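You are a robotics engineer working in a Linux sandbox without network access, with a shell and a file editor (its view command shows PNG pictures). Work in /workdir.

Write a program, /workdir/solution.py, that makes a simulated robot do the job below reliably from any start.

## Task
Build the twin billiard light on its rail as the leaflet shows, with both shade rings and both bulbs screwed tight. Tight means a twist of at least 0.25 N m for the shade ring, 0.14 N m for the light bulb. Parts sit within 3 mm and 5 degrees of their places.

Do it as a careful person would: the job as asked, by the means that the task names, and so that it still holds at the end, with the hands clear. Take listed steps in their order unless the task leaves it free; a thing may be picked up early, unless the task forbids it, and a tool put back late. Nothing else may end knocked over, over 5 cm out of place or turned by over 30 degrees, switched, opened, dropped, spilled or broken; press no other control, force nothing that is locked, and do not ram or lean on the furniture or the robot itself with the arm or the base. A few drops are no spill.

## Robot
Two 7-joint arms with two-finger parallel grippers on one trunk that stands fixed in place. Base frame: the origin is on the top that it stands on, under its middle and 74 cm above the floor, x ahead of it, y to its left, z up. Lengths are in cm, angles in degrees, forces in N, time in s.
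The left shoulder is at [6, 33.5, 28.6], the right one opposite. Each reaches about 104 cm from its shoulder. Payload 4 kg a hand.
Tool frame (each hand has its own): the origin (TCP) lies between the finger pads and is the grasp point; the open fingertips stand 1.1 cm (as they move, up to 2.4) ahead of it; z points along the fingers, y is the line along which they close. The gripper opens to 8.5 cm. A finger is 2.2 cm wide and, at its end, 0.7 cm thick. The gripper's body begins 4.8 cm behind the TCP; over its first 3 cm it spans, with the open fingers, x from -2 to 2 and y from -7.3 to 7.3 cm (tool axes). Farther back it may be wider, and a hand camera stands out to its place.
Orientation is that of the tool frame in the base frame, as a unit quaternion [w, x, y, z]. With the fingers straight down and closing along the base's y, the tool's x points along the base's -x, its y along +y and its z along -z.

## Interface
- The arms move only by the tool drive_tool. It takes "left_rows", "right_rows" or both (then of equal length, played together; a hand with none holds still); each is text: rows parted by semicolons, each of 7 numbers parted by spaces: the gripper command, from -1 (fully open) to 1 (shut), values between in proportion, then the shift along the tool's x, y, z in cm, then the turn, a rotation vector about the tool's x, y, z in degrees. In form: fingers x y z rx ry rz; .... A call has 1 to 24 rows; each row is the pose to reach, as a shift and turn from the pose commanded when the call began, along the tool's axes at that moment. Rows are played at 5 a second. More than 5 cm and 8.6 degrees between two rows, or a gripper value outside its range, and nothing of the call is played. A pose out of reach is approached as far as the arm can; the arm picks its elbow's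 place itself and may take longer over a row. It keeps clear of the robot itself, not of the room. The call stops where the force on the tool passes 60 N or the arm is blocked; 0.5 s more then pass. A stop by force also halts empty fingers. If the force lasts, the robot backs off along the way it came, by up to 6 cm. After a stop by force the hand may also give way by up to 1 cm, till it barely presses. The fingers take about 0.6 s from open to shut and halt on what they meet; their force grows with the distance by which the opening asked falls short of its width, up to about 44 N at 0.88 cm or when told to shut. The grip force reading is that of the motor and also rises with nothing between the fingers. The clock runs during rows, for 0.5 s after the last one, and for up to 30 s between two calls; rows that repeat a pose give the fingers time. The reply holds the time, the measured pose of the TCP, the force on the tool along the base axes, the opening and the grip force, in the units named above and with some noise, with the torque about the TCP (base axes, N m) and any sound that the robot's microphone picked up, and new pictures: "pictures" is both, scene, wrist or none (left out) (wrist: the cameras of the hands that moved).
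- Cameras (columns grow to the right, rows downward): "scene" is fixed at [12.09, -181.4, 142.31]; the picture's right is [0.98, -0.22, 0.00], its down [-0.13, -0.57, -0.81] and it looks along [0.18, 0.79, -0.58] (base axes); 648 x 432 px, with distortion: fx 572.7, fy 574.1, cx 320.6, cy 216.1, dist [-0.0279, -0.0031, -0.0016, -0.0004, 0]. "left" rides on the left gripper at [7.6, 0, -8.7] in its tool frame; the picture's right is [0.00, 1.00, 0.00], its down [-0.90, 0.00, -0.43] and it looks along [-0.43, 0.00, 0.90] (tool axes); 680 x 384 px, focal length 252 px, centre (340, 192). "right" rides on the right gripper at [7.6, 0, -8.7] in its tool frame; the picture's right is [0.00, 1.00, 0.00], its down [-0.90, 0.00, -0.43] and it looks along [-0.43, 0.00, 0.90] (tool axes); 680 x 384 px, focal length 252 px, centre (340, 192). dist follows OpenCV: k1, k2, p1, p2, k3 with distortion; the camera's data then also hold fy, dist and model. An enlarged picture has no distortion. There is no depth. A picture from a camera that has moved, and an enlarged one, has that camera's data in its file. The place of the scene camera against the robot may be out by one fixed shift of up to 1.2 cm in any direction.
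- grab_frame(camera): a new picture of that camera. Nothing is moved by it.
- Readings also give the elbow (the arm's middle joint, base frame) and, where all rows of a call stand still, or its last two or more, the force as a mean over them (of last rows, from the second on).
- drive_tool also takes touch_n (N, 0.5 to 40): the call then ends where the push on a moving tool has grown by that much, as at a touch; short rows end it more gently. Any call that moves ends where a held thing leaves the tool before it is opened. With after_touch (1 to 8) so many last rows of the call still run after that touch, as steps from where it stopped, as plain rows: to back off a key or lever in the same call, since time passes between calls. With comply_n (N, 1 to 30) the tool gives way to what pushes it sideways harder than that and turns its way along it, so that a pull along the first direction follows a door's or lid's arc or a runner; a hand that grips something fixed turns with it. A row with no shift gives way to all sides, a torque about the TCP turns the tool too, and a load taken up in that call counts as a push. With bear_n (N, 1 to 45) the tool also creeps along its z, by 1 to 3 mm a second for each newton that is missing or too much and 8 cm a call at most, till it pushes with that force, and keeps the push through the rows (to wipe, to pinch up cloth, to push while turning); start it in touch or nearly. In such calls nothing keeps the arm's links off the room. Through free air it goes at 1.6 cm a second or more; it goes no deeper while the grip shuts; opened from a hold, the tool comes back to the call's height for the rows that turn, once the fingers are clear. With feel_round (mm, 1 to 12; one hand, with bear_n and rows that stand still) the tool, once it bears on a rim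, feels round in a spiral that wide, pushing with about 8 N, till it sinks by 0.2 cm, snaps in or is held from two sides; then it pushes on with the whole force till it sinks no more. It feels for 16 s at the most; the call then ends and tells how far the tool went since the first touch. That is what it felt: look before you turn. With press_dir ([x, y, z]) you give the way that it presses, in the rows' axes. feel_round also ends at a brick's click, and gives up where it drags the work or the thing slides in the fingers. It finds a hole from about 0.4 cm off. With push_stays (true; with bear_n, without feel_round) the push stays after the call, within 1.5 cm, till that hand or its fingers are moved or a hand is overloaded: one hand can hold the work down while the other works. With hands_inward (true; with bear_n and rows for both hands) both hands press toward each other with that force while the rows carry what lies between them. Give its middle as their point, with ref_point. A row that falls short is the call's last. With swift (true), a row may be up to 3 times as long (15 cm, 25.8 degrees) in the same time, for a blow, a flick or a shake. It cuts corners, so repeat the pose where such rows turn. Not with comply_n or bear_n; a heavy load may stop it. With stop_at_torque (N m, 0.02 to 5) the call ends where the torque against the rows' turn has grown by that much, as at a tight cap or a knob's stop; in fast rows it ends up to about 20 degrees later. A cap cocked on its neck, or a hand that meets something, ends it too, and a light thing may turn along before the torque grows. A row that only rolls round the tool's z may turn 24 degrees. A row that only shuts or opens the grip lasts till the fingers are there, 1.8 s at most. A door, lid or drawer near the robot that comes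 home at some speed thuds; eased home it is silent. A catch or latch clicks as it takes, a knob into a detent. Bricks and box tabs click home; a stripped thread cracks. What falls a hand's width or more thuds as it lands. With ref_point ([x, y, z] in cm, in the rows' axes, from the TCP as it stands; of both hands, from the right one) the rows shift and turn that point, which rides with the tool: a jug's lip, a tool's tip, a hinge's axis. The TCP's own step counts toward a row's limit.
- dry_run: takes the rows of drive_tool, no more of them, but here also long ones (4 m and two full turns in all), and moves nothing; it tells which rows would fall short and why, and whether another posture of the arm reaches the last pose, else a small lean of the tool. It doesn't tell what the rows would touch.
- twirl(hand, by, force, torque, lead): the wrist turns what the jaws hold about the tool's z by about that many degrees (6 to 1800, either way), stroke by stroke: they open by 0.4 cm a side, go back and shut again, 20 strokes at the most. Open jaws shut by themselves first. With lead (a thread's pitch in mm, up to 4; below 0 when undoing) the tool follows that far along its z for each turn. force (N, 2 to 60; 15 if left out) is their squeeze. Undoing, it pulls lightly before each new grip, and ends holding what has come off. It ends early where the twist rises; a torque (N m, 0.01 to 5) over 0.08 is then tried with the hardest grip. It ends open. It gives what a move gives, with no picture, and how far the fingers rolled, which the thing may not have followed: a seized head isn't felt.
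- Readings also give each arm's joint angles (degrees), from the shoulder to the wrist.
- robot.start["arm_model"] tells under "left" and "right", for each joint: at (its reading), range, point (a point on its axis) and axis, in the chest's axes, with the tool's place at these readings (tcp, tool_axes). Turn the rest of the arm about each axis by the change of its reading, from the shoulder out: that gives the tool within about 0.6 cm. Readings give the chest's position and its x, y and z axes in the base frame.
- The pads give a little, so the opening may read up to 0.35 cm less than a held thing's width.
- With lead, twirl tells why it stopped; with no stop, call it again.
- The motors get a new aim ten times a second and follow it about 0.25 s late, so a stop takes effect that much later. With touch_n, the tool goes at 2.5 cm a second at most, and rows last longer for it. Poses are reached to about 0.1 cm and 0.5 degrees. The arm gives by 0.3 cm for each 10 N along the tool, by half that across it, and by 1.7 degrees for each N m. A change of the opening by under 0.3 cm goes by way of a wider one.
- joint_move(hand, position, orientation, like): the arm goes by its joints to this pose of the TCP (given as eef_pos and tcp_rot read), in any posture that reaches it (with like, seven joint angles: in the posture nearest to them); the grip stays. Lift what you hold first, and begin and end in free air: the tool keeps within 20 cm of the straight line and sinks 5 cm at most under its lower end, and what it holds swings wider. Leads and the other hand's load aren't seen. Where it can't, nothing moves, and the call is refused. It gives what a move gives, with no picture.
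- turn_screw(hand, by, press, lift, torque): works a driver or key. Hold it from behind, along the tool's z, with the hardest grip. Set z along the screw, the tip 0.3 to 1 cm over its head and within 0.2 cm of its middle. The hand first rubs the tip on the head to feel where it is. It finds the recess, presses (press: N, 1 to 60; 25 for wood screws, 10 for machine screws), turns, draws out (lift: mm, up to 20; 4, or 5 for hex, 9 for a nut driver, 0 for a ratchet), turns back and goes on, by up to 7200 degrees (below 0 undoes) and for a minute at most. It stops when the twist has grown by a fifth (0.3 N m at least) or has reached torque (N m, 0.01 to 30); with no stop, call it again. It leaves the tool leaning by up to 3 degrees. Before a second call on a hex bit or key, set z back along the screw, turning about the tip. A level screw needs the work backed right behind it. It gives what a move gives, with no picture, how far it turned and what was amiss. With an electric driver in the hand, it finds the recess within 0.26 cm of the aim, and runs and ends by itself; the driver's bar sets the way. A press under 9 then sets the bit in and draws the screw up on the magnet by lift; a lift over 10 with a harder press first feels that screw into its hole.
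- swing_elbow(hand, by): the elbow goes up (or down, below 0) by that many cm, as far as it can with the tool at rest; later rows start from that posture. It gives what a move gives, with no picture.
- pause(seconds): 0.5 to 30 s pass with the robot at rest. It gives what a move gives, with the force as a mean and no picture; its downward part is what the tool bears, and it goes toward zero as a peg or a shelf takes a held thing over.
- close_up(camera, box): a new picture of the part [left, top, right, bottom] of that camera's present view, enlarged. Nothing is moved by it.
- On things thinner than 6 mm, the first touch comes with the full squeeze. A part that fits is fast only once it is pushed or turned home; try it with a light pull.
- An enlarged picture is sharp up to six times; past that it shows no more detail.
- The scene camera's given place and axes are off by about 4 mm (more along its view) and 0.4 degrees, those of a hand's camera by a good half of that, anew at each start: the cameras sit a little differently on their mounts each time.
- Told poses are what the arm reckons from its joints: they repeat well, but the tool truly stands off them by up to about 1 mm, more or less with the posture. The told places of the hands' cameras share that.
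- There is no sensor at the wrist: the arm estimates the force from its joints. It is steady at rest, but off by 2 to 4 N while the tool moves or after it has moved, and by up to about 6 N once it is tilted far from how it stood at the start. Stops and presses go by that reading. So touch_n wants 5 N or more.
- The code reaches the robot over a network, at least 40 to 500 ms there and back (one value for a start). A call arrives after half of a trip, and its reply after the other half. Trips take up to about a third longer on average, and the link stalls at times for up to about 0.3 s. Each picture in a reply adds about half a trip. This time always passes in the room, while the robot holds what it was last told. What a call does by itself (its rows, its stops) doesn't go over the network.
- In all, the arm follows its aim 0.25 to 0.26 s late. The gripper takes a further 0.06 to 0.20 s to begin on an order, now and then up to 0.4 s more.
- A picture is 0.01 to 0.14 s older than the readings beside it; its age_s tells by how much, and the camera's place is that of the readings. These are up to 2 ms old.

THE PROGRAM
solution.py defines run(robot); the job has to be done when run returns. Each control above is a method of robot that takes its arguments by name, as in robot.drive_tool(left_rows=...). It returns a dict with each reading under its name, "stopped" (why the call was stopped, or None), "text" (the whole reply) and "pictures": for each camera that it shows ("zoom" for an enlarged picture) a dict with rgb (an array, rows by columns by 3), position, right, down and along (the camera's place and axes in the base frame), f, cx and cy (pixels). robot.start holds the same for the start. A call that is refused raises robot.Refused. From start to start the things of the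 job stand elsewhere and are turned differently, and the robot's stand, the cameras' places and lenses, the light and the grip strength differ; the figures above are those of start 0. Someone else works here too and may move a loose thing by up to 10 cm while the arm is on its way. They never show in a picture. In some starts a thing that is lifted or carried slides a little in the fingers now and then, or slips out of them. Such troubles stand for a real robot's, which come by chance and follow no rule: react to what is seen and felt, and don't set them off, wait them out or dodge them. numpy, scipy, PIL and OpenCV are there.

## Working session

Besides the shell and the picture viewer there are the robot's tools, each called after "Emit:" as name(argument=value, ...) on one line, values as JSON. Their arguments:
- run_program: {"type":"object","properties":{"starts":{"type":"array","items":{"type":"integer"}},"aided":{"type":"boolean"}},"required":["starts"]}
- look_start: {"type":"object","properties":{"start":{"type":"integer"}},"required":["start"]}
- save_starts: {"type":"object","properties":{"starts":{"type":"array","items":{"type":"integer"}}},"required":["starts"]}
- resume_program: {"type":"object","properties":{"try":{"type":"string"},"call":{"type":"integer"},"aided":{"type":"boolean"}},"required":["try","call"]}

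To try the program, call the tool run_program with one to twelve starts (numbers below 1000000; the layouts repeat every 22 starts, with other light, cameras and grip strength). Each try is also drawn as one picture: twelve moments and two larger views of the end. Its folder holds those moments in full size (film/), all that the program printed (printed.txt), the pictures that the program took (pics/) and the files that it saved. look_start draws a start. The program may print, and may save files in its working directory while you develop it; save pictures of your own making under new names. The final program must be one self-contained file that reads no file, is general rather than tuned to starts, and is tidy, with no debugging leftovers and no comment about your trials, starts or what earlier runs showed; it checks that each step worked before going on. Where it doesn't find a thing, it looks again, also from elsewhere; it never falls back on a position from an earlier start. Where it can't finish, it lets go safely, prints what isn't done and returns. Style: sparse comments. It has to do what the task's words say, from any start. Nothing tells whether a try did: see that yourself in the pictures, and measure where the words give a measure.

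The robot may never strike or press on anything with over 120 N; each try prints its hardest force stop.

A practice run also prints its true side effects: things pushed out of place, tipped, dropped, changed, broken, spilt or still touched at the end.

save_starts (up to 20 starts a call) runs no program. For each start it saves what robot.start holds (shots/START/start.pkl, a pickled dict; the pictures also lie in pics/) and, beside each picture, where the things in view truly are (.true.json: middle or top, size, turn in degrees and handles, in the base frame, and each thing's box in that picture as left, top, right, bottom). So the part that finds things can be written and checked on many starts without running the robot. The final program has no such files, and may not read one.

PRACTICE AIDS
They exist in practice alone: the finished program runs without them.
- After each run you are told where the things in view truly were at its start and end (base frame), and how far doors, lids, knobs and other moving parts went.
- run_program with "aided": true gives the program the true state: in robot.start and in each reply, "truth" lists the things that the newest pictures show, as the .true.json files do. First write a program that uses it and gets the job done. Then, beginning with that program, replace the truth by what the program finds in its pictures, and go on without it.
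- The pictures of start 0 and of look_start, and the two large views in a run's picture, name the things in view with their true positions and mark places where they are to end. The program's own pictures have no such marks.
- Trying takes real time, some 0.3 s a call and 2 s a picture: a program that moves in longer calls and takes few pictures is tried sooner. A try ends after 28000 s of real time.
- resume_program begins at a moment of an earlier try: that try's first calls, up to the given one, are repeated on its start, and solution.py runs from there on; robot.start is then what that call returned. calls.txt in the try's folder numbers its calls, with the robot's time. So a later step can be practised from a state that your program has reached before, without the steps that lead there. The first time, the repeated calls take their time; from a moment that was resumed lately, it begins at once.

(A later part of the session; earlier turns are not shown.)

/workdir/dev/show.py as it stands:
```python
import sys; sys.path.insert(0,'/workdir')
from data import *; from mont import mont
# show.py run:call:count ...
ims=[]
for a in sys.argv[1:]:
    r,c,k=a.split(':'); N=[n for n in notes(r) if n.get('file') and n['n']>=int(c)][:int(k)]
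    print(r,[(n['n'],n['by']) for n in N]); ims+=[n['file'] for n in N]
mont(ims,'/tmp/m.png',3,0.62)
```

View /tmp/m.png

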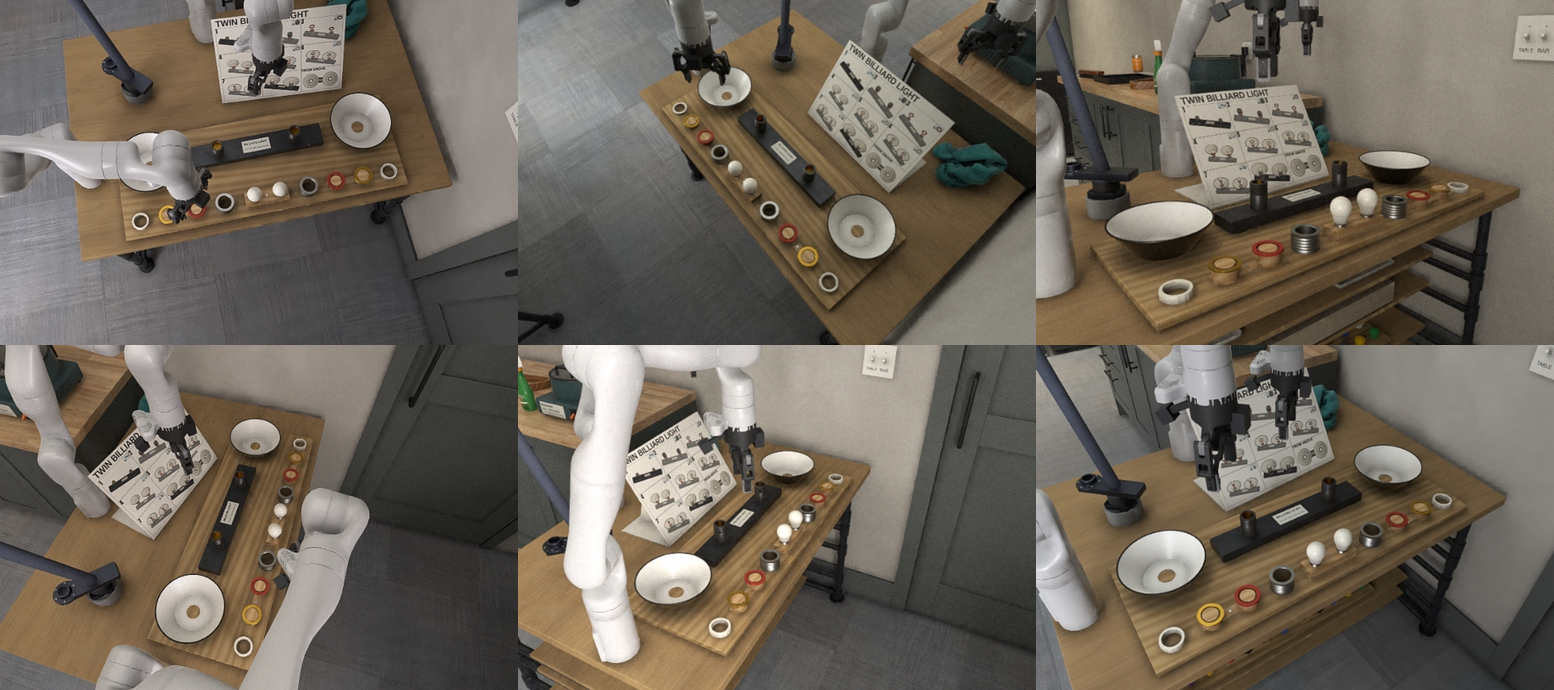

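```bash
cd /workdir && X='^(survey|calibrated|confirm|socket|held|put|inspect|shade check|choose|search)'
for s in 2 4; do echo == $s; W=150 ./ev 026_start$s "$X" | grep -v collar | head -60; done
```

```text
== 2
TROUBLE the left arm stopped: the held thing left the tool
closer [60.6 7.52 3.93] [-0.05 -0.14 0.99] 0.65 ERR [0. 0.22 0.33] tilt 8/0
closer [56.2 2.35 3.94] [-0.07 -0.13 0.99] 0.67 ERR [0.1 0.25 0.34] tilt 8/0
TROUBLE the left arm stopped: the held thing left the tool
closer [55.92 3.4 3.63] [-0. 0. 1.] 0.73 ERR [-0.08 0. 0.03] tilt 0/0
closer [55.91 3.39 3.65] [-0. -0. 1.] 0.73 ERR [0.01 -0.01 0.05] tilt 0/0
closer [56.01 3.58 3.93] [-0.07 -0.13 0.99] 0.67 ERR [0.11 0.18 0.33] tilt 8/0
closer [56. 3.56 3.96] [-0.07 -0.12 0.99] 0.68 ERR [0.1 0.16 0.36] tilt 8/0
closer [55.9 3.4 3.64] [0. 0. 1.] 0.73 ERR [-0. -0. 0.04] tilt 0/0
closer [49.12 -17.35 3.88] [-0.1 0.09 0.99] 0.65 ERR [0.02 -0.05 0.28] tilt 8/0
closer [48.96 -17.21 3.63] [0. -0. 1.] 0.71 ERR [-0.14 0.09 0.03] tilt 0/0
closer [49.08 -17.34 3.88] [-0.08 0.08 0.99] 0.65 ERR [-0.02 -0.04 0.28] tilt 7/0
closer [49.07 -17.33 3.93] [-0.08 0.08 0.99] 0.65 ERR [-0.03 -0.03 0.33] tilt 7/0
TROUBLE the right arm stopped: the held thing left the tool
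closer [42.49 -12.96 3.91] [-0.1 0.08 0.99] 0.67 ERR [-0.01 0.04 0.31] tilt 7/0
TROUBLE the right arm stopped: the held thing left the tool
closer [44.71 -16.54 3.9 ] [-0.1 0.08 0.99] 0.65 ERR [-0.09 -0.04 0.3 ] tilt 7/180
closer [44.56 -16.33 3.64] [0. 0. 1.] 0.72 ERR [-0.24 0.07 0.04] tilt 0/180
FIT 546 gasket 0
FIT 562 gasket 0
FIT 600 gasket 0
TROUBLE the right arm stopped: it fell short
closer [37.44 -3.67 5.34] [0.36 -0.93 0.02] 0.12 TRUE [39.2 -5.6 10.2] tilt 19
closer [74.54 8.17 4.37] [-0. 0.03 1. ] 0.93 ERR [-0.06 0.07 -0.03] tilt 2/0
== 4
closer [49.28 -17.46 3.9 ] [-0.11 0.1 0.99] 0.65 ERR [0.18 -0.16 0.3 ] tilt 9/0
FIT 148 gasket 0
FIT 164 gasket 0
FIT 198 gasket 1
FIT 215 gasket 1
FIT 252 shade 1
FIT 285 shade 0
FIT 319 washer 0
FORCED SLIP washer 11
TROUBLE the right arm stopped: the held thing left the tool
closer [35.03 -16.58 1.8 ] [0. -0. 1.] 0.95 ERR [-0.07 -0.08 -0.1 ] tilt 0/180
FIT 345 washer 0
TROUBLE the fingers missed the washer
closer [36.85 -16.21 1.77] [0.01 -0. 1. ] 0.95 ERR [-0.05 -0.01 -0.13] tilt 0/180
FIT 374 washer 0
FORCED SLIP washer 18
TROUBLE the right arm stopped: the held thing left the tool
closer [38.48 -13.96 1.82] [0. -0.01 1. ] 0.93 ERR [-0.02 -0.06 -0.08] tilt 1/180
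FIT 402 washer 0
TROUBLE the right arm stopped: stopped in row 4 (right hand): the held thing left the tool; the commanded pose is now the measured one
closer [40.45 -11.63 1.76] [0.01 -0. 1. ] 0.91 ERR [-0.05 -0.03 -0.14] tilt 1/180
FIT 431 washer 0
TROUBLE the washer isn't where it was
closer [40.44 -11.62 1.75] [0.02 -0. 1. ] 0.91 ERR [-0.06 -0.02 -0.15] tilt 1/180
FIT 456 washer 0
TROUBLE the washer isn't where it was
closer [40.46 -11.64 1.8 ] [0.01 -0.01 1. ] 0.91 ERR [-0.04 -0.04 -0.1 ] tilt 1/180
FIT 481 washer 0
TROUBLE the washer isn't where it was
closer [40.46 -11.64 1.81] [0.01 -0. 1. ] 0.93 ERR [-0.04 -0.04 -0.09] tilt 1/180
FIT 507 washer 0
TROUBLE the washer isn't where it was
closer [40.45 -11.63 1.77] [0.01 -0. 1. ] 0.91 ERR [-0.05 -0.03 -0.13] tilt 1/180
FIT 532 washer 0
TROUBLE the washer isn't where it was
closer [40.43 -11.62 1.76] [0.01 -0. 1. ] 0.91 ERR [-0.07 -0.02 -0.14] tilt 1/180
FIT 557 washer 0
TROUBLE the washer isn't where it was
closer [40.44 -11.63 1.77] [0.02 -0.01 1. ] 0.92 ERR [-0.06 -0.03 -0.13] tilt 1/180
FIT 582 washer 0
TROUBLE the washer isn't where it was
```

```bash
cd /workdir && ./lg 026_start2 "FIT 562" 0 90 | grep -v "close" | tail -62; python dev/show.py 026_start2:590:6
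```

```text
 590 t1494 r [36.15 -2.86 13.63] q [50 28 7 105 -4 48 4] F [-1 1 -1] g 1.08 45.1 ('gasket', (37.9, -4.6, 11.5), 0) IN [0.01 2.46 2.14]
held gasket [0.01 -0.03 -0.01] 0.88 0.0 slid [0.02 -0.03 0. ] 0.87 1.8 -0.003 ERR [-0.2 0.05 0.01] tilt 0/0
 592 t1496 r [36.15 -2.88 13.42] q [50 28 7 105 -4 48 4] F [-2 1 0] g 1.08 44.9 ('gasket', (37.8, -4.6, 11.3), 0) IN [-0.04 2.37 2.13]
 593 t1497 r [36.18 -2.85 13.54] q [50 28 7 105 -4 48 4] F [-2 1 -1] g 1.08 45.0 ('gasket', (37.9, -4.6, 11.4), 0) IN [-0.01 2.44 2.15]
 594 t1498 r [36.16 -2.89 13.41] q [50 28 7 105 -4 48 4] F [-1 1 0] g 1.08 44.6 ('gasket', (37.9, -4.6, 11.3), 0) IN [0.03 2.43 2.12]
 595 t1499 r [36.18 -2.82 13.06] q [50 28 7 105 -4 47 4] F [-2 0 3] g 1.08 44.8 ('gasket', (37.9, -4.6, 10.9), 0) IN [-0.03 2.46 2.17]
put gasket [37.73 -4.51 10.69]
 596 t1500 r [36.17 -2.78 13.05] q [50 28 7 105 -4 47 4] F [-1 1 3] g 1.77 0.1 ('gasket', (37.9, -4.6, 10.0), 14)
 597 t1501 r [36.16 -2.82 15.96] q [50 26 7 103 -3 52 3] F [-2 0 0] g 1.77 0.1 
 598 t1502 r [37.7 -4.55 15.16] q [47 26 8 104 -4 50 4] F [-1 2 1] g 6.51 0.1 
socket [-0. 0.03 -0. ] 0.89
inspect gasket [-0.15 -0.02 0.24] 0.74 askew [-0.04 0.02 1.49] 34 0.87 0.145 TRUE [37.9 -4.6 10. ] tilt 14
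FIT 600 gasket 0
choose gasket right 21.7 [37.74 -4.38 10.18] yaw 62 z [-0.03 -0.06 -1. ] 5.8 True [43. 33. 0. 103. 2. 48. 18.]
 601 t1505 r [37.9 -4.21 15.21] q [46 29 4 99 -1 56 20] F [-1 1 -1] g 6.91 0.0 
confirm gasket [-0.07 -0.19 -0.32] 0.87 ERR [-0.23 0.04 -0.11] tilt 33/14
 604 t1507 r [37.72 -4.38 12.86] q [46 31 4 102 -1 52 20] F [-1 1 0] g 6.91 0.0 
confirm gasket [0. -0.03 -0.01] 0.86 ERR [-0.23 0.01 -0.13] tilt 30/14
 606 t1509 r [37.67 -4.6 9.8 ] q [45 33 4 104 -1 47 21] F [-2 1 0] g 6.91 0.0 
confirm gasket [0.01 0. -0.02] 0.84 ERR [-0.21 0.01 -0.14] tilt 18/14
 608 t1511 r [37.67 -4.59 9.84] q [45 33 4 104 -1 47 21] F [-1 1 -1] g 6.91 0.0 
 609 t1512 r [37.72 -4.61 9.85] q [45 33 4 104 -1 47 21] F [-1 2 -1] g 5.8 44.1 ('gasket', (37.8, -4.6, 10.0), 14)
 610 t1513 r [37.7 -4.6 13.3] q [45 30 4 102 -1 52 20] F [-2 2 -2] g 5.8 44.5 ('collar', (37.8, -4.7, 10.1), 179) ('gasket', (37.8, -4.5, 13.3), 24) ('t rail', (46.6, 4.2, 6.2), 0) IN [0.13 0.04 -0.01]
 611 t1515 r [43.57 -11. 8.58] q [8 33 -18 114 -8 28 77] F [-17 13 21] g 5.8 44.6 ('collar', (43.6, -9.9, 6.6), 180) ('gasket', (43.5, -10.0, 10.2), 25) ('collar', (56.4, 11.6, 6.6), 0) IN [1.38 0.03 -1.32]
TROUBLE the right arm stopped: it fell short
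 612 t1518 r [38.86 -5.85 11.85] q [46 31 7 102 0 50 20] F [-3 -6 5] g 5.8 44.2 ('collar', (39.2, -5.6, 9.8), 177) ('gasket', (39.2, -5.4, 12.0), 3) ('collar', (55.8, 13.0, 6.6), 0) IN [0.55 0.07 -0.19]
 613 t1519 r [38.87 -5.87 9.97] q [46 33 7 104 -1 47 20] F [-1 -7 4] g 5.8 44.9 ('collar', (39.2, -5.6, 7.9), 178) ('gasket', (39.2, -5.5, 10.5), 10) IN [0.44 0.12 -0.56]
 614 t1520 r [38.88 -5.88 9.98] q [46 33 7 104 -1 47 20] F [-2 2 0] g 6.88 0.1 ('collar', (39.2, -5.7, 6.6), 180) ('gasket', (39.2, -5.6, 10.2), 19)
 615 t1522 r [38.83 -5.08 12.71] q [47 31 6 101 0 52 19] F [-2 1 -2] g 6.88 0.0 
 616 t1523 r [38.75 -5.11 15.73] q [47 28 6 99 0 56 19] F [-2 0 -2] g 6.88 0.1 
 617 t1529 r [42.11 -9.75 24.71] q [39 25 29 92 -30 78 -52] F [-1 0 -1] g 0.71 0.0 
 619 t1531 r [43.5 -7.48 24.64] q [37 33 21 78 -23 88 -33] F [0 0 -1] g 0.71 0.1 
 621 t1533 r [41.98 -9.73 24.78] q [39 25 29 92 -30 78 -52] F [1 0 -1] g 0.71 0.0 
 623 t1535 r [42. -9.65 24.77] q [39 25 29 92 -30 78 -52] F [0 0 -1] g 0.71 0.0 
search gasket [38.84 -5.85 0. ] [([38.9, -5.4, 10.0], 18, 0.67), ([39.0, -5.5, 10.1], 20, 0.67), ([38.9, -5.4, 9.7], 81, 0.53)] ERR [-0.36 -0.25 -0.22] tilt 18/19
 625 t1546 r [42.12 -0.78 24.55] q [43 41 14 62 -14 97 -16] F [-1 0 -2] g 0.71 0.1 
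 627 t1551 r [33.85 1.55 24.75] q [58 26 -9 88 23 75 60] F [-1 1 0] g 0.71 0.1 
 629 t1554 r [38.7 2.62 24.61] q [54 40 3 62 6 96 23] F [-1 2 -2] g 0.71 0.1 
 631 t1560 r [31.27 2.36 24.62] q [81 23 29 93 -1 68 -97] F [-1 1 -1] g 0.71 0.0 
 633 t1562 r [44.83 -3.42 22.73] q [28 48 8 58 -26 104 -33] F [0 -1 -1] g 0.71 0.2 
 635 t1568 r [32.63 1.65 24.54] q [54 29 -18 85 26 81 48] F [-3 3 -1] g 0.71 0.0 
 636 t1569 r [31.62 2.04 24.81] q [53 26 -21 90 28 77 56] F [-3 2 0] g 0.71 0.0 
 638 t1573 r [38.72 2.29 24.7 ] q [46 42 -1 60 1 99 0] F [-2 2 -2] g 0.71 0.0 
search gasket [35.26 -1.31 0. ] [([38.9, -5.5, 10.1], 19, 0.79), ([38.9, -5.5, 10.2], 21, 0.78), ([38.9, -5.4, 10.3], 25, 0.72)] ERR [-0.36 -0.25 -0.22] tilt 18/19
 640 t1585 r [45.68 -9.06 24.63] q [57 27 29 87 -3 70 -94] F [-2 2 0] g 0.71 0.0 
 642 t1590 r [44.23 -6.07 23.18] q [42 40 -3 66 14 94 27] F [-2 1 -1] g 0.71 0.0 
 643 t1592 r [43.88 -5.14 22.84] q [50 38 -8 79 34 86 48] F [-3 2 -1] g 0.71 0.0 
 645 t1598 r [43.68 -19.7 22.74] q [17 39 19 78 -24 98 -19] F [0 0 -2] g 0.71 0.1 
 646 t1600 r [52.04 -22.97 22.82] q [9 39 28 80 -42 92 -40] F [1 -1 1] g 0.71 0.0 
 648 t1605 r [50.79 -10.06 24.75] q [36 43 9 57 3 98 26] F [-2 0 -2] g 0.71 0.0 
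search gasket [47.94 -14.09 0. ] [([39.0, -5.5, 10.2], 19, 0.75), ([39.0, -5.4, 10.2], 19, 0.75), ([39.0, -5.4, 10.4], 16, 0.67)] ERR [-0.36 -0.25 -0.22] tilt 18/19
 650 t1616 r [12.85 -17.32 24.68] q [57 -17 -19 132 5 64 -87] F [-1 2 0] g 0.71 0.1 
 652 t1620 r [19.91 -8.47 22.71] q [66 28 -2 97 8 90 9] F [-4 2 -3] g 0.71 0.1 
 654 t1626 r [25.82 -24.49 22.79] q [22 16 33 119 -24 82 -16] F [0 0 -1] g 0.71 0.1 
 656 t1629 r [27.45 -14.78 22.81] q [43 28 15 98 -11 91 -4] F [-1 0 -3] g 0.71 0.0 
search gasket [18.23 -18.22 0. ] [] ERR [-0.36 -0.25 -0.22] tilt 18/19
 658 t1633 r [46.62 -42.3 37.98] q [13 15 36 78 -9 90 10] F [-2 0 -2] g 0.71 0.0 
 659 t1639 l [54.22 20.75 24.53] q [-2 31 -17 79 -1 73 99] F [-1 0 0] g 0.84 0.0 
 661 t1645 l [55.43 23.76 23.17] q [10 46 16 56 -21 102 -24] F [-1 1 0] g 0.84 0.0 
 662 t1647 l [55.87 24.82 22.86] q [1 42 19 72 -40 92 -46] F [0 0 -1] g 0.84 0.0 
 664 t1652 l [44.44 15.29 22.75] q [34 41 -7 72 20 99 27] F [-2 1 0] g 0.84 0.1 
 665 t1654 l [48.71 6.38 22.78] q [43 42 -14 72 38 90 48] F [0 1 0] g 0.84 0.1 
026_start2 [(591, 'sight_held'), (599, 'sight_socket'), (600, 'inspect'), (602, 'glance'), (603, 'confirm'), (605, 'confirm')]
```

View /tmp/m.png

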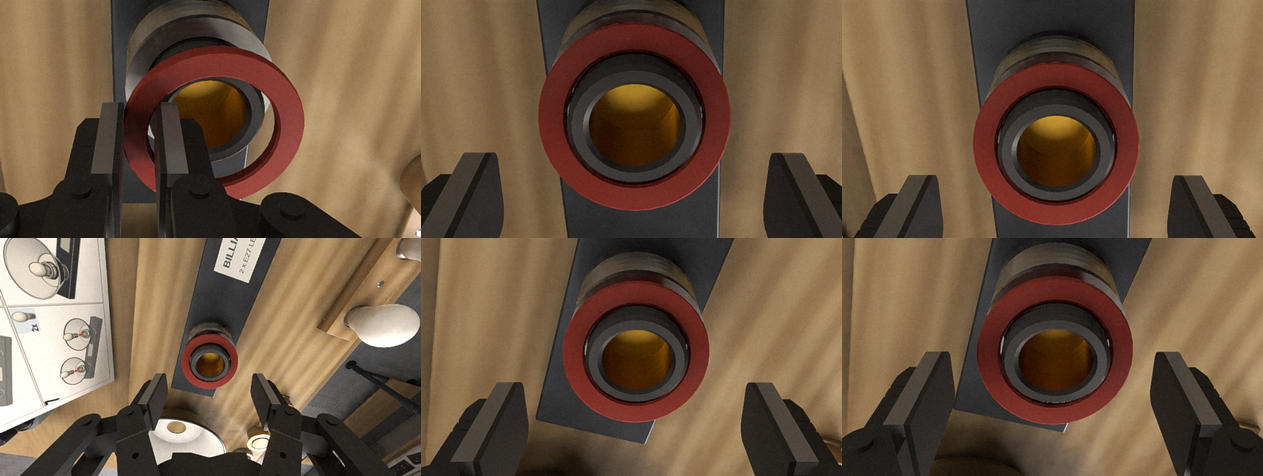

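```bash
cd /workdir; W=250 ./lg 026_start4 "FIT 345" 0 16 | grep -v "close\b"; W=250 ./lg 026_start4 "FIT 374" 0 20 | grep -v "close\b";  W=250 ./lg 026_start4 "FIT 402" 0 20 | grep -v "close\b"; W=250 ./lg 026_start4 "FIT 431" 0 10 | grep -v "close\b"; python dev/show.py 026_start4:347:4 026_start4:404:4 026_start4:433:4
```

```text
FIT 345 washer 0
choose washer right 10.0 [35.03 -16.77 4.01] yaw -90 z [0. 0.5 -0.87] 5.8 False [1. 37. 0. 136. -80. 30. -13.]
 346 t635 r [35.03 -18.27 12.97] q [17 22 24 133 -57 48 -37] F [-1 0 -1] g 6.97 0.0 
confirm washer [-0. -0.06 0. ] 0.89 ERR [-0.07 -0.14 -0.05] tilt 0/180
 349 t639 r [35.07 -18.42 6.64] q [14 33 20 136 -74 43 -17] F [0 0 -1] g 6.97 0.0 
confirm washer [-0.01 -0.02 0. ] 0.93 ERR [-0.07 -0.16 -0.05] tilt 0/180
 351 t642 r [35.06 -16.77 3.94] q [14 38 17 137 -83 41 -10] F [0 0 1] g 6.97 0.0 
confirm washer [-0.01 -0.01 0. ] 0.95 ERR [-0.08 -0.17 -0.05] tilt 0/180
 353 t644 r [34.95 -16.91 3.69] q [14 39 17 137 -84 41 -9] F [-1 -1 0] g 6.97 0.1 
 354 t645 r [35.06 -16.8 4.05] q [14 38 17 137 -83 41 -10] F [0 -1 -1] g 6.97 0.0 
 355 t646 r [35.02 -16.83 3.91] q [14 38 17 137 -82 41 -10] F [-1 0 1] g 6.97 0.1 
 356 t647 r [34.94 -16.87 4.09] q [14 38 17 137 -83 41 -9] F [0 0 -2] g 6.97 0.1 
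 357 t649 r [34.97 -16.85 4.58] q [14 37 18 137 -81 41 -12] F [-2 -1 14] g 0.0 34.0 ('washer', (37.3, -16.2, 1.9), 180)
 358 t651 r [35. -16.87 4.57] q [14 37 18 137 -81 41 -12] F [1 0 -1] g 6.88 0.1 ('washer', (36.9, -16.2, 1.9), 180)
 359 t652 r [35.01 -18.47 6.11] q [12 34 20 137 -75 42 -15] F [0 1 0] g 6.88 0.0 
TROUBLE the fingers missed the washer
 360 t654 r [34.99 -18.39 9.15] q [14 28 22 136 -67 44 -25] F [-1 0 -1] g 6.88 0.1 
FIT 374 washer 0
choose washer right 11.4 [36.9 -16.4 4.01] yaw -75 z [-0.13 0.48 -0.87] 5.8 False [3. 39. 0. 125. -56. 36. -26.]
 375 t692 r [37.33 -17.82 13.04] q [22 28 29 122 -51 58 -32] F [0 0 0] g 6.97 0.0 
confirm washer [0.05 -0.08 0. ] 0.89 ERR [-0. -0.09 -0.05] tilt 0/180
 378 t697 r [37.29 -17.94 6.64] q [19 37 26 125 -60 53 -20] F [-1 -1 -1] g 6.97 0.0 
confirm washer [-0.04 -0. 0. ] 0.93 ERR [-0.04 -0.09 -0.05] tilt 0/180
 380 t700 r [37. -16.55 3.98] q [19 41 23 126 -67 49 -15] F [1 -1 -2] g 6.97 0.1 
confirm washer [-0. -0.03 0. ] 0.95 ERR [-0.04 -0.12 -0.05] tilt 0/180
 382 t702 r [36.9 -16.51 3.67] q [19 41 23 126 -67 48 -15] F [-1 0 0] g 6.97 0.1 
 383 t703 r [36.9 -16.5 3.98] q [19 41 23 126 -66 49 -15] F [0 0 -1] g 6.97 0.0 
 384 t705 r [36.9 -16.51 3.98] q [19 41 23 126 -66 49 -15] F [0 0 -1] g 5.74 43.4 
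 385 t706 r [36.83 -16.42 6.94] q [21 36 25 126 -61 51 -21] F [-1 -1 -1] g 5.74 43.3 ('washer', (36.8, -16.1, 4.8), 180) IN [0.79 -0.05 2.02]
held washer [-0.09 0.11 0.05] 0.89 0.5 slid [-0.12 0.19 0. ] 0.89 0.4 -0.0 ERR [-0.09 -0.03 -0.04] tilt 0/179
FORCED SLIP washer 18
 387 t712 r [35.49 -10.97 19.01] q [33 33 18 94 -26 82 -21] F [0 0 0] g 0.0 33.3 STOP row 16 (right hand): the held thing left the tool ('collar', (37.9, -4.7, 6.6), 0) ('gasket', (37.9, -4.7, 8.8), 0) ('shade', (31.9, 0.2, 8.0), 54)
 388 t712 r [35.51 -11.02 19.04] q [33 33 18 94 -26 82 -21] F [-1 -1 0] g 0.0 33.3 ('shade', (32.1, 0.5, 7.9), 53)
TROUBLE the right arm stopped: the held thing left the tool
 390 t715 r [35.47 -11.05 22.13] q [33 30 18 92 -25 87 -23] F [0 1 -1] g 0.0 33.5 
 391 t718 r [38.17 -14.92 24.55] q [34 18 27 103 -27 74 -50] F [-1 -1 -1] g 0.81 0.2 
 393 t720 r [44.26 -14.74 22.66] q [23 40 20 75 -28 99 -23] F [-1 -1 1] g 0.81 0.0 
FIT 402 washer 0
choose washer right 18.4 [38.93 -14.41 3.92] yaw -45 z [-0.5 0.5 -0.71] 5.8 False [4. 54. 0. 99. -35. 66. -22.]
 403 t742 r [44.6 -20.11 13.04] q [9 49 20 86 -39 90 -19] F [-1 -1 0] g 6.91 0.1 
 404 grab_ ('gasket', (55.6, 13.1, 8.8), 0)
confirm washer [0.01 -0.06 0. ] 0.94 ERR [-0.02 -0.12 -0.05] tilt 0/180
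 406 t746 r [44.59 -20.13 6.87] q [8 55 19 87 -40 84 -16] F [-1 -2 0] g 6.91 0.1 
confirm washer [0.11 -0.09 0. ] 0.71 ERR [0.09 -0.21 -0.05] tilt 0/180
 408 t751 r [39. -14.58 3.95] q [14 54 17 99 -46 74 -13] F [0 -1 0] g 6.91 0.0 
confirm washer [0.29 0.07 0. ] 0.62 ERR [0.38 -0.14 -0.05] tilt 0/180
 410 t754 r [39.34 -14.43 3.63] q [14 55 17 98 -46 74 -13] F [-1 -1 2] g 6.91 0.0 
 411 t755 r [39.34 -14.54 3.81] q [14 55 17 98 -46 74 -13] F [-1 -1 -2] g 6.91 0.1 
 412 t756 r [39.32 -14.43 3.93] q [14 54 17 98 -46 74 -14] F [-1 -1 -1] g 6.91 0.0 
 413 t757 r [39.34 -14.52 3.93] q [14 55 17 98 -45 74 -13] F [0 -2 -2] g 6.91 0.0 
 414 t759 r [39.35 -14.55 3.97] q [14 54 17 98 -45 74 -13] F [0 -2 0] g 5.64 42.5 ('washer', (38.6, -13.8, 1.9), 180)
 415 t761 r [39.44 -14.5 5.52] q [14 53 17 98 -45 76 -14] F [-1 -1 0] g 0.0 35.5 STOP row 4 (right hand): the held thing left the tool ('washer', (40.5, -11.6, 1.9), 180) IN [1.66 -2.79 3.48]
TROUBLE the right arm stopped: row 4 (right hand): the held thing left the tool
 416 t763 r [39.35 -14.55 8.49] q [14 49 18 98 -43 78 -17] F [-1 -1 -2] g 0.0 35.6 
 417 t768 r [35.75 -20.12 20.42] q [36 10 14 116 -3 55 -3] F [0 0 0] g 0.81 0.0 
 418 t773 r [33.12 -24.17 21.45] q [28 -5 40 139 -39 42 100] F [-1 0 0] g 0.81 0.0 
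 420 t778 r [47.54 -18.85 22.76] q [13 42 15 71 -26 100 -26] F [-1 -1 -1] g 0.81 0.0 
 422 t781 r [43.94 -13.84 24.65] q [27 32 10 77 -11 90 -16] F [0 -1 1] g 0.81 0.0 
FIT 431 washer 0
choose washer right 22.9 [40.55 -11.8 4.01] yaw 120 z [-0.25 0.43 -0.87] 5.8 False [10. 44. 0. 110. -41. 45. 144.]
 432 t808 r [44.6 -18.32 14.38] q [-14 33 -24 106 -17 50 113] F [0 0 -1] g 6.88 0.1 
 433 t810 r [44.51 -18.68 12.94] q [-16 39 -26 100 -13 57 122] F [-1 0 -2] g 6.88 0.0 
confirm washer [-0.03 -0.05 0. ] 0.95 ERR [-0.08 -0.09 -0.05] tilt 0/180
 436 t814 r [44.48 -18.84 7.06] q [-15 45 -24 102 -13 49 125] F [0 0 0] g 6.88 0.0 
confirm washer [0.02 0.02 0. ] 0.94 ERR [-0.06 -0.07 -0.05] tilt 0/180
 438 t819 r [40.54 -11.79 4.04] q [-8 48 -27 109 -15 37 120] F [-1 -1 -2] g 6.88 0.1 
confirm washer [0. -0. 0.] 0.0 ERR [-0.06 -0.07 -0.05] tilt 0/180
 440 t822 r [44.6 -18.84 6.94] q [-15 46 -24 102 -13 49 125] F [-2 1 -2] g 6.88 0.0 
TROUBLE the washer isn't where it was
026_start4 [(347, 'glance'), (348, 'confirm'), (350, 'confirm'), (352, 'confirm')]
026_start4 [(404, 'glance'), (405, 'confirm'), (407, 'confirm'), (409, 'confirm')]
026_start4 [(434, 'glance'), (435, 'confirm'), (437, 'confirm'), (439, 'confirm')]
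```

View /tmp/m.png

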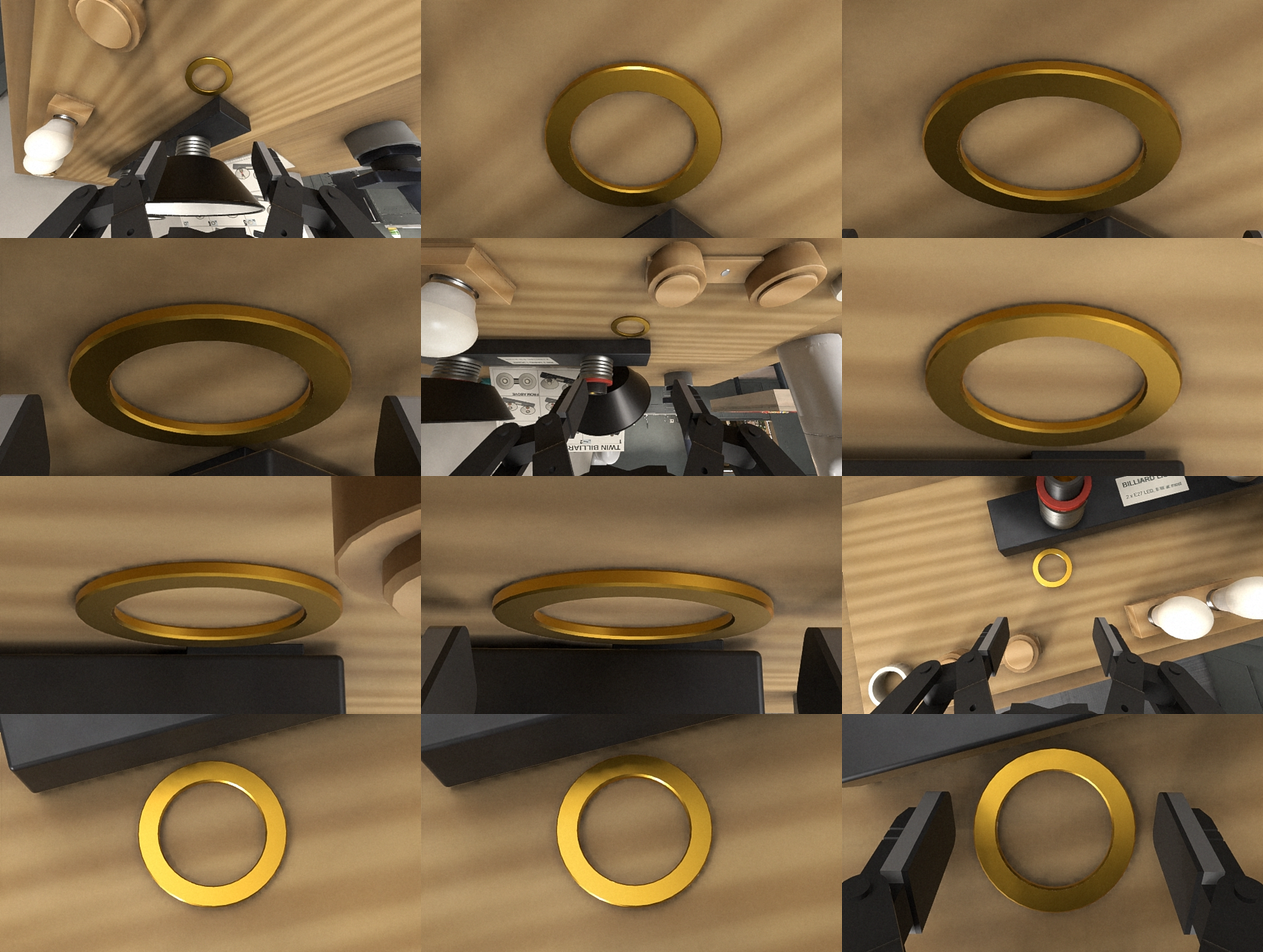

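```bash
cd /workdir
X='^(survey|calibrated|confirm|socket|held|put|inspect|shade check|choose|search)'
for s in 3 5 6; do echo == $s; W=150 ./ev 026_start$s "$X" | sed -n '/gasket/,$p' | head -64; done
```

```text
== 3
== 5
FIT 114 gasket 0
FIT 130 gasket 0
FIT 164 gasket 1
FIT 181 gasket 1
FIT 215 shade 1
FIT 249 shade 0
FIT 284 washer 0
FORCED SLIP washer 4
TROUBLE the right arm stopped: the held thing left the tool
closer [36.03 -25.59 3.1 ] [-0.01 0.46 0.89] 0.9 ERR [-0.07 0.01 0. ] tilt 28/27
FIT 317 washer 0
FORCED SLIP washer 10
TROUBLE the right arm stopped: the held thing left the tool
closer [34.77 -16.54 1.83] [0. -0. 1.] 0.93 ERR [-0.03 0.06 -0.07] tilt 0/180
FIT 344 washer 0
TROUBLE the right arm stopped: stopped in row 7 (right hand): the held thing left the tool; the commanded pose is now the measured one
closer [33.62 -18.74 1.77] [0. 0. 1.] 0.92 ERR [-0.08 -0.04 -0.13] tilt 0/180
FIT 375 washer 0
TROUBLE the fingers missed the washer
closer [33.72 -18.85 1.75] [0. 0. 1.] 0.92 ERR [-0.08 0.05 -0.15] tilt 0/180
FIT 406 washer 0
TROUBLE the fingers missed the washer
closer [34.49 -17.78 1.81] [0. -0. 1.] 0.91 ERR [-0.01 0.02 -0.09] tilt 0/180
FIT 435 washer 0
TROUBLE the washer isn't where it was
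closer [34.46 -17.78 1.78] [0. -0. 1.] 0.92 ERR [-0.04 0.02 -0.12] tilt 0/180
FIT 462 washer 0
TROUBLE the washer isn't where it was
closer [34.49 -17.78 1.85] [0. -0. 1.] 0.91 ERR [-0.01 0.02 -0.05] tilt 0/180
FIT 489 washer 0
TROUBLE the washer isn't where it was
closer [34.47 -17.78 1.81] [0. -0. 1.] 0.9 ERR [-0.03 0.02 -0.09] tilt 0/180
FIT 516 washer 0
TROUBLE the washer isn't where it was
closer [34.43 -17.79 1.8 ] [0.01 -0. 1. ] 0.92 ERR [-0.07 0.01 -0.1 ] tilt 1/180
FIT 542 washer 0
TROUBLE the washer isn't where it was
closer [34.43 -17.8 1.79] [0.01 -0. 1. ] 0.93 ERR [-0.07 -0. -0.11] tilt 1/180
FIT 570 washer 0
TROUBLE the washer isn't where it was
== 6
FIT 144 gasket 0
FIT 160 gasket 0
FIT 192 gasket 1
FIT 209 gasket 1
FIT 243 shade 1
FIT 276 shade 0
FIT 308 bulb 0
FORCED SLIP bulb 7
TROUBLE the right arm stopped: the held thing left the tool
closer [45.48 -19.89 3.78] [-0.42 0.9 0.15] 0.71 ERR [-0.14 0.13 -0.07] tilt 81/80
FIT 341 bulb 0
closer [47.88 -18.59 3.74] [-0.89 -0.43 0.15] 0.69 ERR [-0.25 -0.09 0. ] tilt 82/80
FIT 373 bulb 0
FORCED SLIP bulb 16
TROUBLE the right arm stopped: the held thing left the tool
closer [34.53 -1.12 14.19] [-0.52 0.57 0.63] 0.19 TRUE [61.5 -4.9 6. ] tilt 0
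closer [24.95 -38.3 3.81] [-0.12 0.23 0.97] 0.5 TRUE [25.5 -36.7 3.5] tilt 80
closer [44.08 2.91 3.49] [0.66 -0.74 -0.1 ] 0.27 TRUE [61.5 -4.9 6. ] tilt 0
closer [44.13 2.75 3.19] [0.85 -0.53 -0.07] 0.29 TRUE [61.5 -4.9 6. ] tilt 0
closer [24.91 -38.45 3.75] [-0.31 -0.94 0.15] 0.74 ERR [-0.08 -0.2 0.01] tilt 81/80
FIT 492 bulb 0
TROUBLE a shade has come off
closer [42.19 -14.22 5.32] [0.09 -0.09 0.99] 0.79 ERR [-0.01 -0.02 -0.08] tilt 7/7
FIT 536 shade 0
closer [24.95 -38.43 3.74] [-0.31 -0.94 0.15] 0.75 ERR [-0.13 -0.18 0. ] tilt 82/80
FIT 585 bulb 0
FIT 623 bulb 1
FORCED SLIP bulb 6
TROUBLE the left arm stopped: the held thing left the tool
closer [58.75 1.16 7.34] [-0.02 -0.02 1. ] 0.81 ERR [0.07 0.08 0.09] tilt 1/0
FIT 659 bulb 1
FORCED SLIP bulb 0
TROUBLE the left arm stopped: the held thing left the tool
closer [58.62 1.23 7.36] [-0.02 -0.01 1. ] 0.83 ERR [0.05 0.06 0.11] tilt 1/0
FIT 694 bulb 1
```

```bash
cd /workdir && W=200 ./lg 026_start5 "FIT 344" 0 22 | grep -v "close\b" | tail -14; W=200 ./lg 026_start5 "FIT 435" 0 9 | grep -v "close\b"; echo; W=260 ./lg 026_start6 "FIT 373" 0 22 | grep -v "close\b" | tail -12; X='^(survey|calibrated|confirm|socket|put|inspect|shade check|search)'
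for s in 7 8 9; do echo == $s; W=150 ./ev 026_start$s "$X" | sed -n '/FIT.*bulb/,$p' | head -34; done
```

```text
 353 t539 r [34.83 -16.87 3.9 ] q [6 38 6 137 -82 34 -10] F [-1 0 1] g 6.95 0.1 
 354 t540 r [34.94 -16.9 4. ] q [6 37 6 137 -82 34 -10] F [-1 0 1] g 6.95 0.1 
 355 t541 r [34.83 -16.86 4.05] q [6 37 6 137 -82 34 -11] F [-1 0 0] g 6.95 0.0 
 356 t542 r [34.83 -16.86 4.05] q [6 37 6 137 -82 34 -11] F [-2 0 1] g 5.74 31.2 ('washer', (34.7, -16.6, 1.9), 180)
 357 t544 r [34.79 -16.9 7.05] q [7 31 8 136 -72 36 -22] F [-1 -1 0] g 5.74 31.6 ('washer', (34.7, -16.6, 4.8), 180) IN [0.87 0.09 2.1 ]
held washer [0.02 0.18 -0.04] 0.91 0.2 slid [0.01 0.26 -0.09] 0.91 0.3 0.007 ERR [0.18 0.07 0.01] tilt 0/180
 359 t546 r [35.13 -15.01 18.53] q [16 13 14 128 -46 50 -57] F [-1 0 1] g 0.15 1.0 STOP row 7 (right hand): the held thing left the tool ('washer', (33.7, -18.7, 1.9), 180)
TROUBLE the right arm stopped: row 7 (right hand): the held thing left the tool
 360 t548 r [35.13 -15.11 21.55] q [17 9 14 125 -42 54 -63] F [-2 -2 1] g 0.0 19.8 
 361 t552 r [32.29 -10.06 24.43] q [51 12 2 107 10 65 -111] F [0 -1 -2] g 0.8 0.1 
 363 t556 r [44.98 -14.14 22.69] q [11 47 -17 62 -1 105 -24] F [-1 -2 -1] g 0.8 0.0 
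 365 t559 r [40.58 -22.88 22.62] q [-11 27 -6 99 -25 78 -42] F [-2 -1 0] g 0.8 0.0 
 367 t561 r [39.6 -16.75 24.62] q [6 23 -13 93 -9 79 -42] F [-2 -2 0] g 0.8 0.0 
search washer [35.2 -14.63 0. ] [([33.6, -18.7, 1.8], 1, 0.84), ([33.6, -18.7, 1.9], 5, 0.81), ([33.6, -18.7, 1.8], 13, 0.71)] TRUE [33.7 -18.7 1.9] tilt 180
FIT 435 washer 0
choose washer right 9.2 [34.45 -17.93 3.82] yaw 75 z [0.02 0.08 -1. ] 5.8 False [24. 31. 0. 133. -16. 14. 67.]
 436 t716 r [34.39 -18.25 13.01] q [16 16 -10 127 -2 33 52] F [1 -1 0] g 6.92 0.0 
 437 t717 r [34.37 -18.12 13.03] q [15 16 -10 127 -2 34 52] F [1 -1 0] g 6.92 0.1 
confirm washer [0.08 -0.04 0. ] 0.54 ERR [0.06 -0.02 -0.05] tilt 0/180
 441 t721 r [34.37 -18.21 6.78] q [18 26 -7 132 -3 20 54] F [-1 0 1] g 6.92 0.1 
confirm washer [0. -0. 0.] 0.0 ERR [-0.01 0.02 -0.05] tilt 0/180
 443 t722 r [34.36 -18.22 6.78] q [18 26 -7 132 -3 20 54] F [-1 0 0] g 6.92 0.1 
TROUBLE the washer isn't where it was
 444 t724 r [34.41 -18.2 9.85] q [18 21 -7 130 -3 26 53] F [-1 -1 0] g 6.92 0.1 

 384 t755 r [47.47 -19.31 5.2 ] q [-16 39 -24 123 -47 12 66] F [0 -1 -1] g 4.42 18.6 ('bulb', (49.6, -17.8, 3.6), 80)
 385 t756 r [47.52 -19.25 8.18] q [-12 34 -18 122 -46 19 63] F [0 0 -2] g 4.42 18.4 ('bulb', (49.7, -17.8, 6.5), 80) IN [1.86 0.17 2.49]
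held bulb [0.09 -0.06 -0.02] 0.79 80.6 slid [0.08 -0.01 0.05] 0.81 81.4 0.012 ERR [-0.27 -0.03 -0.25] tilt 81/80
FORCED SLIP bulb 16
 387 t762 r [35.22 -3.35 19.69] q [15 46 2 92 -46 91 -28] F [-1 -2 -1] g 5.09 0.1 ('collar', (36.7, -3.5, 6.6), 0) ('gasket', (36.7, -3.5, 8.8), 0) ('shade', (42.2, -14.2, 5.4), 7) IN [9.79 8.11 5.04]
 388 t763 r [35.2 -3.33 19.7 ] q [15 46 2 92 -46 91 -28] F [0 -2 -1] g 3.87 0.1 ('bulb', (19.0, -27.6, 3.6), 80)
 389 grab_ ('bulb', (19.6, -30.6, 3.6), 80)
TROUBLE the right arm stopped: the held thing left the tool
 390 t765 r [35.14 -3.37 22.66] q [15 43 2 91 -46 93 -30] F [-1 -2 0] g 3.87 0.1 ('bulb', (25.5, -36.7, 3.5), 80)
 391 t770 r [29.96 1.35 29.93] q [68 17 8 88 8 77 -104] F [-1 -1 -2] g 0.77 0.1 
 393 t775 r [27.36 3.61 28.46] q [59 34 -16 70 18 100 21] F [-2 0 0] g 0.77 0.1 
 394 t778 r [26.66 4.29 28.09] q [67 32 -24 82 37 95 42] F [-1 -1 -1] g 0.77 0.1 
== 7
FIT 564 bulb 0
choose bulb right 0.1 [55.63 -10.73 8.15] yaw 30 z [0. 0. -1.] 4.5 False [24. 45. 0. 83. -0. 52. 6.]
held bulb [0.05 0.09 0.02] 0.71 0.1 slid [0.05 0.12 -0.05] 0.71 1.2 -0.004 ERR [-0.04 0.05 0.04] tilt 0/0
FORCED SLIP bulb 1
TROUBLE the right arm stopped: the held thing left the tool
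closer [54.42 -10.51 7.61] [-0.3 -0.03 0.95] 0.7 ERR [-0.09 0.14 0.04] tilt 17/18
FIT 600 bulb 0
choose bulb right 1.2 [54.39 -10.51 8.35] yaw 6 z [0.04 0. -1. ] 4.5 False [25. 42. 0. 88. 1. 47. -20.]
held bulb [0.06 0.05 0.04] 0.74 18.3 slid [0.09 0.05 0. ] 0.73 19.4 -0.001 ERR [-0.15 0.03 -0.07] tilt 18/18
FORCED SLIP bulb 8
TROUBLE the right arm stopped: the held thing left the tool
closer [36.83 -8.44 11.31] [-1. -0.1 0.01] 0.66 ERR [-0.23 0.02 -0.01] tilt 89/89
FIT 636 bulb 0
choose bulb right 20.3 [36.71 -7.75 13.51] yaw 27 z [0.42 -0.14 -0.9 ] 4.5 True [59. 23. 0. 122. 46. 37. -72.]
TROUBLE a pose is out of the right arm's reach
closer [36.95 -8.63 11.3 ] [-0.96 -0.25 0.13] 0.66 ERR [-0.26 -0.03 -0.01] tilt 83/82
FIT 673 bulb 0
choose bulb right 17.5 [36.53 -8.11 13.43] yaw 26 z [-0.08 -0.38 -0.92] 4.5 True [48. 37. 0. 93. 12. 70. -26.]
TROUBLE the right arm stopped: it fell short
closer [37.9 -8.7 11.39] [-0.86 -0.48 0.18] 0.73 ERR [-0.29 -0.1 -0.01] tilt 79/80
FIT 710 bulb 0
choose bulb right 15.1 [37.59 -8.14 13.35] yaw 58 z [0.15 -0.27 -0.95] 4.5 True [51. 30. 0. 106. 21. 53. -5.]
closer [36. -20.72 3.75] [-0.8 -0.58 0.15] 0.76 ERR [-0.28 -0.06 -0.09] tilt 81/80
FIT 743 bulb 0
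choose bulb right 8.4 [35.85 -20.84 4.47] yaw 36 z [0.21 0.15 -0.97] 4.5 False [17. 29. 0. 143. 38. -8. -19.]
held bulb [-0.02 0.04 -0.06] 0.74 81.1 slid [0. -0.01 -0.13] 0.75 80.3 0.008 ERR [-0.14 -0.09 -0.21] tilt 81/80
held bulb [-0.66 0.47 0.38] 0.54 0.1 slid [-1.27 -0.07 0.89] 0.59 10.7 0.048 TRUE [38.1 -4.9 15.9] tilt 1
held bulb [0.14 0.02 -0.47] 0.02 0.2 slid [0.91 0.3 -2.33] 0.01 4.8 0.087 TRUE [39.3 -5.5 14.6] tilt 11
TROUBLE the bulb doesn't show in the fingers
closer [35.29 -20.79 3.74] [-0.86 -0.49 0.15] 0.77 ERR [-0.19 -0.08 -0.11] tilt 81/80
FIT 791 bulb 0
choose bulb right 9.4 [35.16 -21.44 5.27] yaw 25 z [0.08 0.39 -0.92] 4.5 False [-1. 31. 0. 140. -78. 23. 104.]
held bulb [-0. 0.1 -0.02] 0.76 80.3 slid [-0.01 0.12 0.04] 0.77 80.8 0.009 ERR [-0.26 0.01 -0.25] tilt 80/80
held bulb [-0.14 0.13 0.01] 0.68 0.1 slid [-0.23 -0.1 -0.64] 0.65 16.3 0.014 ERR [-0.11 0.46 0.19] tilt 0/0
== 8
== 9
FIT 458 bulb 0
choose bulb right 0.1 [55.76 -10.74 8.15] yaw 30 z [0. 0. -1.] 4.5 False [24. 45. 0. 83. -0. 52. 6.]
held bulb [0.04 -0.01 -0.04] 0.74 0.0 slid [0.05 0.01 -0.09] 0.74 0.8 0.009 ERR [-0.13 -0. -0.05] tilt 0/0
FORCED SLIP bulb 7
TROUBLE the right arm stopped: the held thing left the tool
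closer [32.34 -9.19 5.22] [-0.58 0.57 0.58] 0.4 TRUE [61.5 -4.9 6. ] tilt 0
closer [45.13 2.06 6.63] [0.48 -0.45 0.75] 0.26 TRUE [61.5 -4.9 6. ] tilt 0
closer [45.35 2.26 4.13] [0.52 -0.76 -0.39] 0.29 TRUE [61.5 -4.9 6. ] tilt 0
closer [36.02 4.94 16.33] [0.94 -0.02 0.34] 0.24 TRUE [61.5 -4.9 6. ] tilt 0
closer [36.34 4.23 17.25] [0.9 -0.09 0.42] 0.26 TRUE [61.5 -4.9 6. ] tilt 0
closer [84.47 22.59 7.8 ] [-0.59 -0.02 0.81] 0.6 TRUE [61.5 -4.9 6. ] tilt 0
FIT 613 bulb 0
choose bulb left 8.0 [84.17 22.58 8.2 ] yaw -33 z [0.59 0.02 -0.81] 4.5 False [10. 57. 0. 68. 21. 21. 0.]
TROUBLE the left arm stopped: it fell short
closer [85.07 21.43 8.22] [-0.13 -0.18 0.98] 0.51 TRUE [61.5 -4.9 6. ] tilt 0
closer [85.78 21.21 5.96] [-0.37 -0.2 0.91] 0.32 TRUE [61.5 -4.9 6. ] tilt 0
closer [85.91 21. 4.76] [-0.6 0.6 -0.54] 0.28 TRUE [61.5 -4.9 6. ] tilt 0
closer [51.28 30.11 14.89] [-0.59 0.58 -0.55] 0.07 TRUE [61.5 -4.9 6. ] tilt 0
closer [51.27 29.28 14.75] [-0.54 0.48 -0.69] 0.06 TRUE [61.5 -4.9 6. ] tilt 0
closer [45.05 2.56 3.94] [0.59 -0.76 -0.27] 0.29 TRUE [61.5 -4.9 6. ] tilt 0
closer [45.37 2.24 3.96] [0.61 -0.66 0.44] 0.34 TRUE [61.5 -4.9 6. ] tilt 0
closer [32.43 -9.55 5.63] [-0.55 0.61 0.58] 0.42 TRUE [61.5 -4.9 6. ] tilt 0
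closer [44.53 2.38 5.49] [0.36 -0.38 0.85] 0.34 TRUE [61.5 -4.9 6. ] tilt 0
closer [28.89 -34.21 5.35] [-0.52 0.58 0.63] 0.2 TRUE [61.5 -4.9 6. ] tilt 0
closer [28.91 -34.5 5.11] [-0.52 0.57 0.64] 0.21 TRUE [61.5 -4.9 6. ] tilt 0
closer [85.11 21.81 8.07] [-0.57 -0.16 0.8 ] 0.49 TRUE [61.5 -4.9 6. ] tilt 0
closer [85.31 21.87 7.98] [-0.58 -0.15 0.8 ] 0.38 TRUE [61.5 -4.9 6. ] tilt 0
closer [44.93 2.6 3.83] [0.57 -0.75 -0.34] 0.27 TRUE [61.5 -4.9 6. ] tilt 0
closer [36.51 4.35 16.76] [0.87 -0.26 0.42] 0.28 TRUE [61.5 -4.9 6. ] tilt 0
closer [36.73 5.7 16.32] [0.93 -0.03 0.35] 0.26 TRUE [61.5 -4.9 6. ] tilt 0
closer [32.71 -9.71 6.11] [-0.54 0.61 0.58] 0.41 TRUE [61.5 -4.9 6. ] tilt 0
closer [43.68 3.1 3.51] [0.11 0.83 -0.54] 0.39 TRUE [61.5 -4.9 6. ] tilt 0
```

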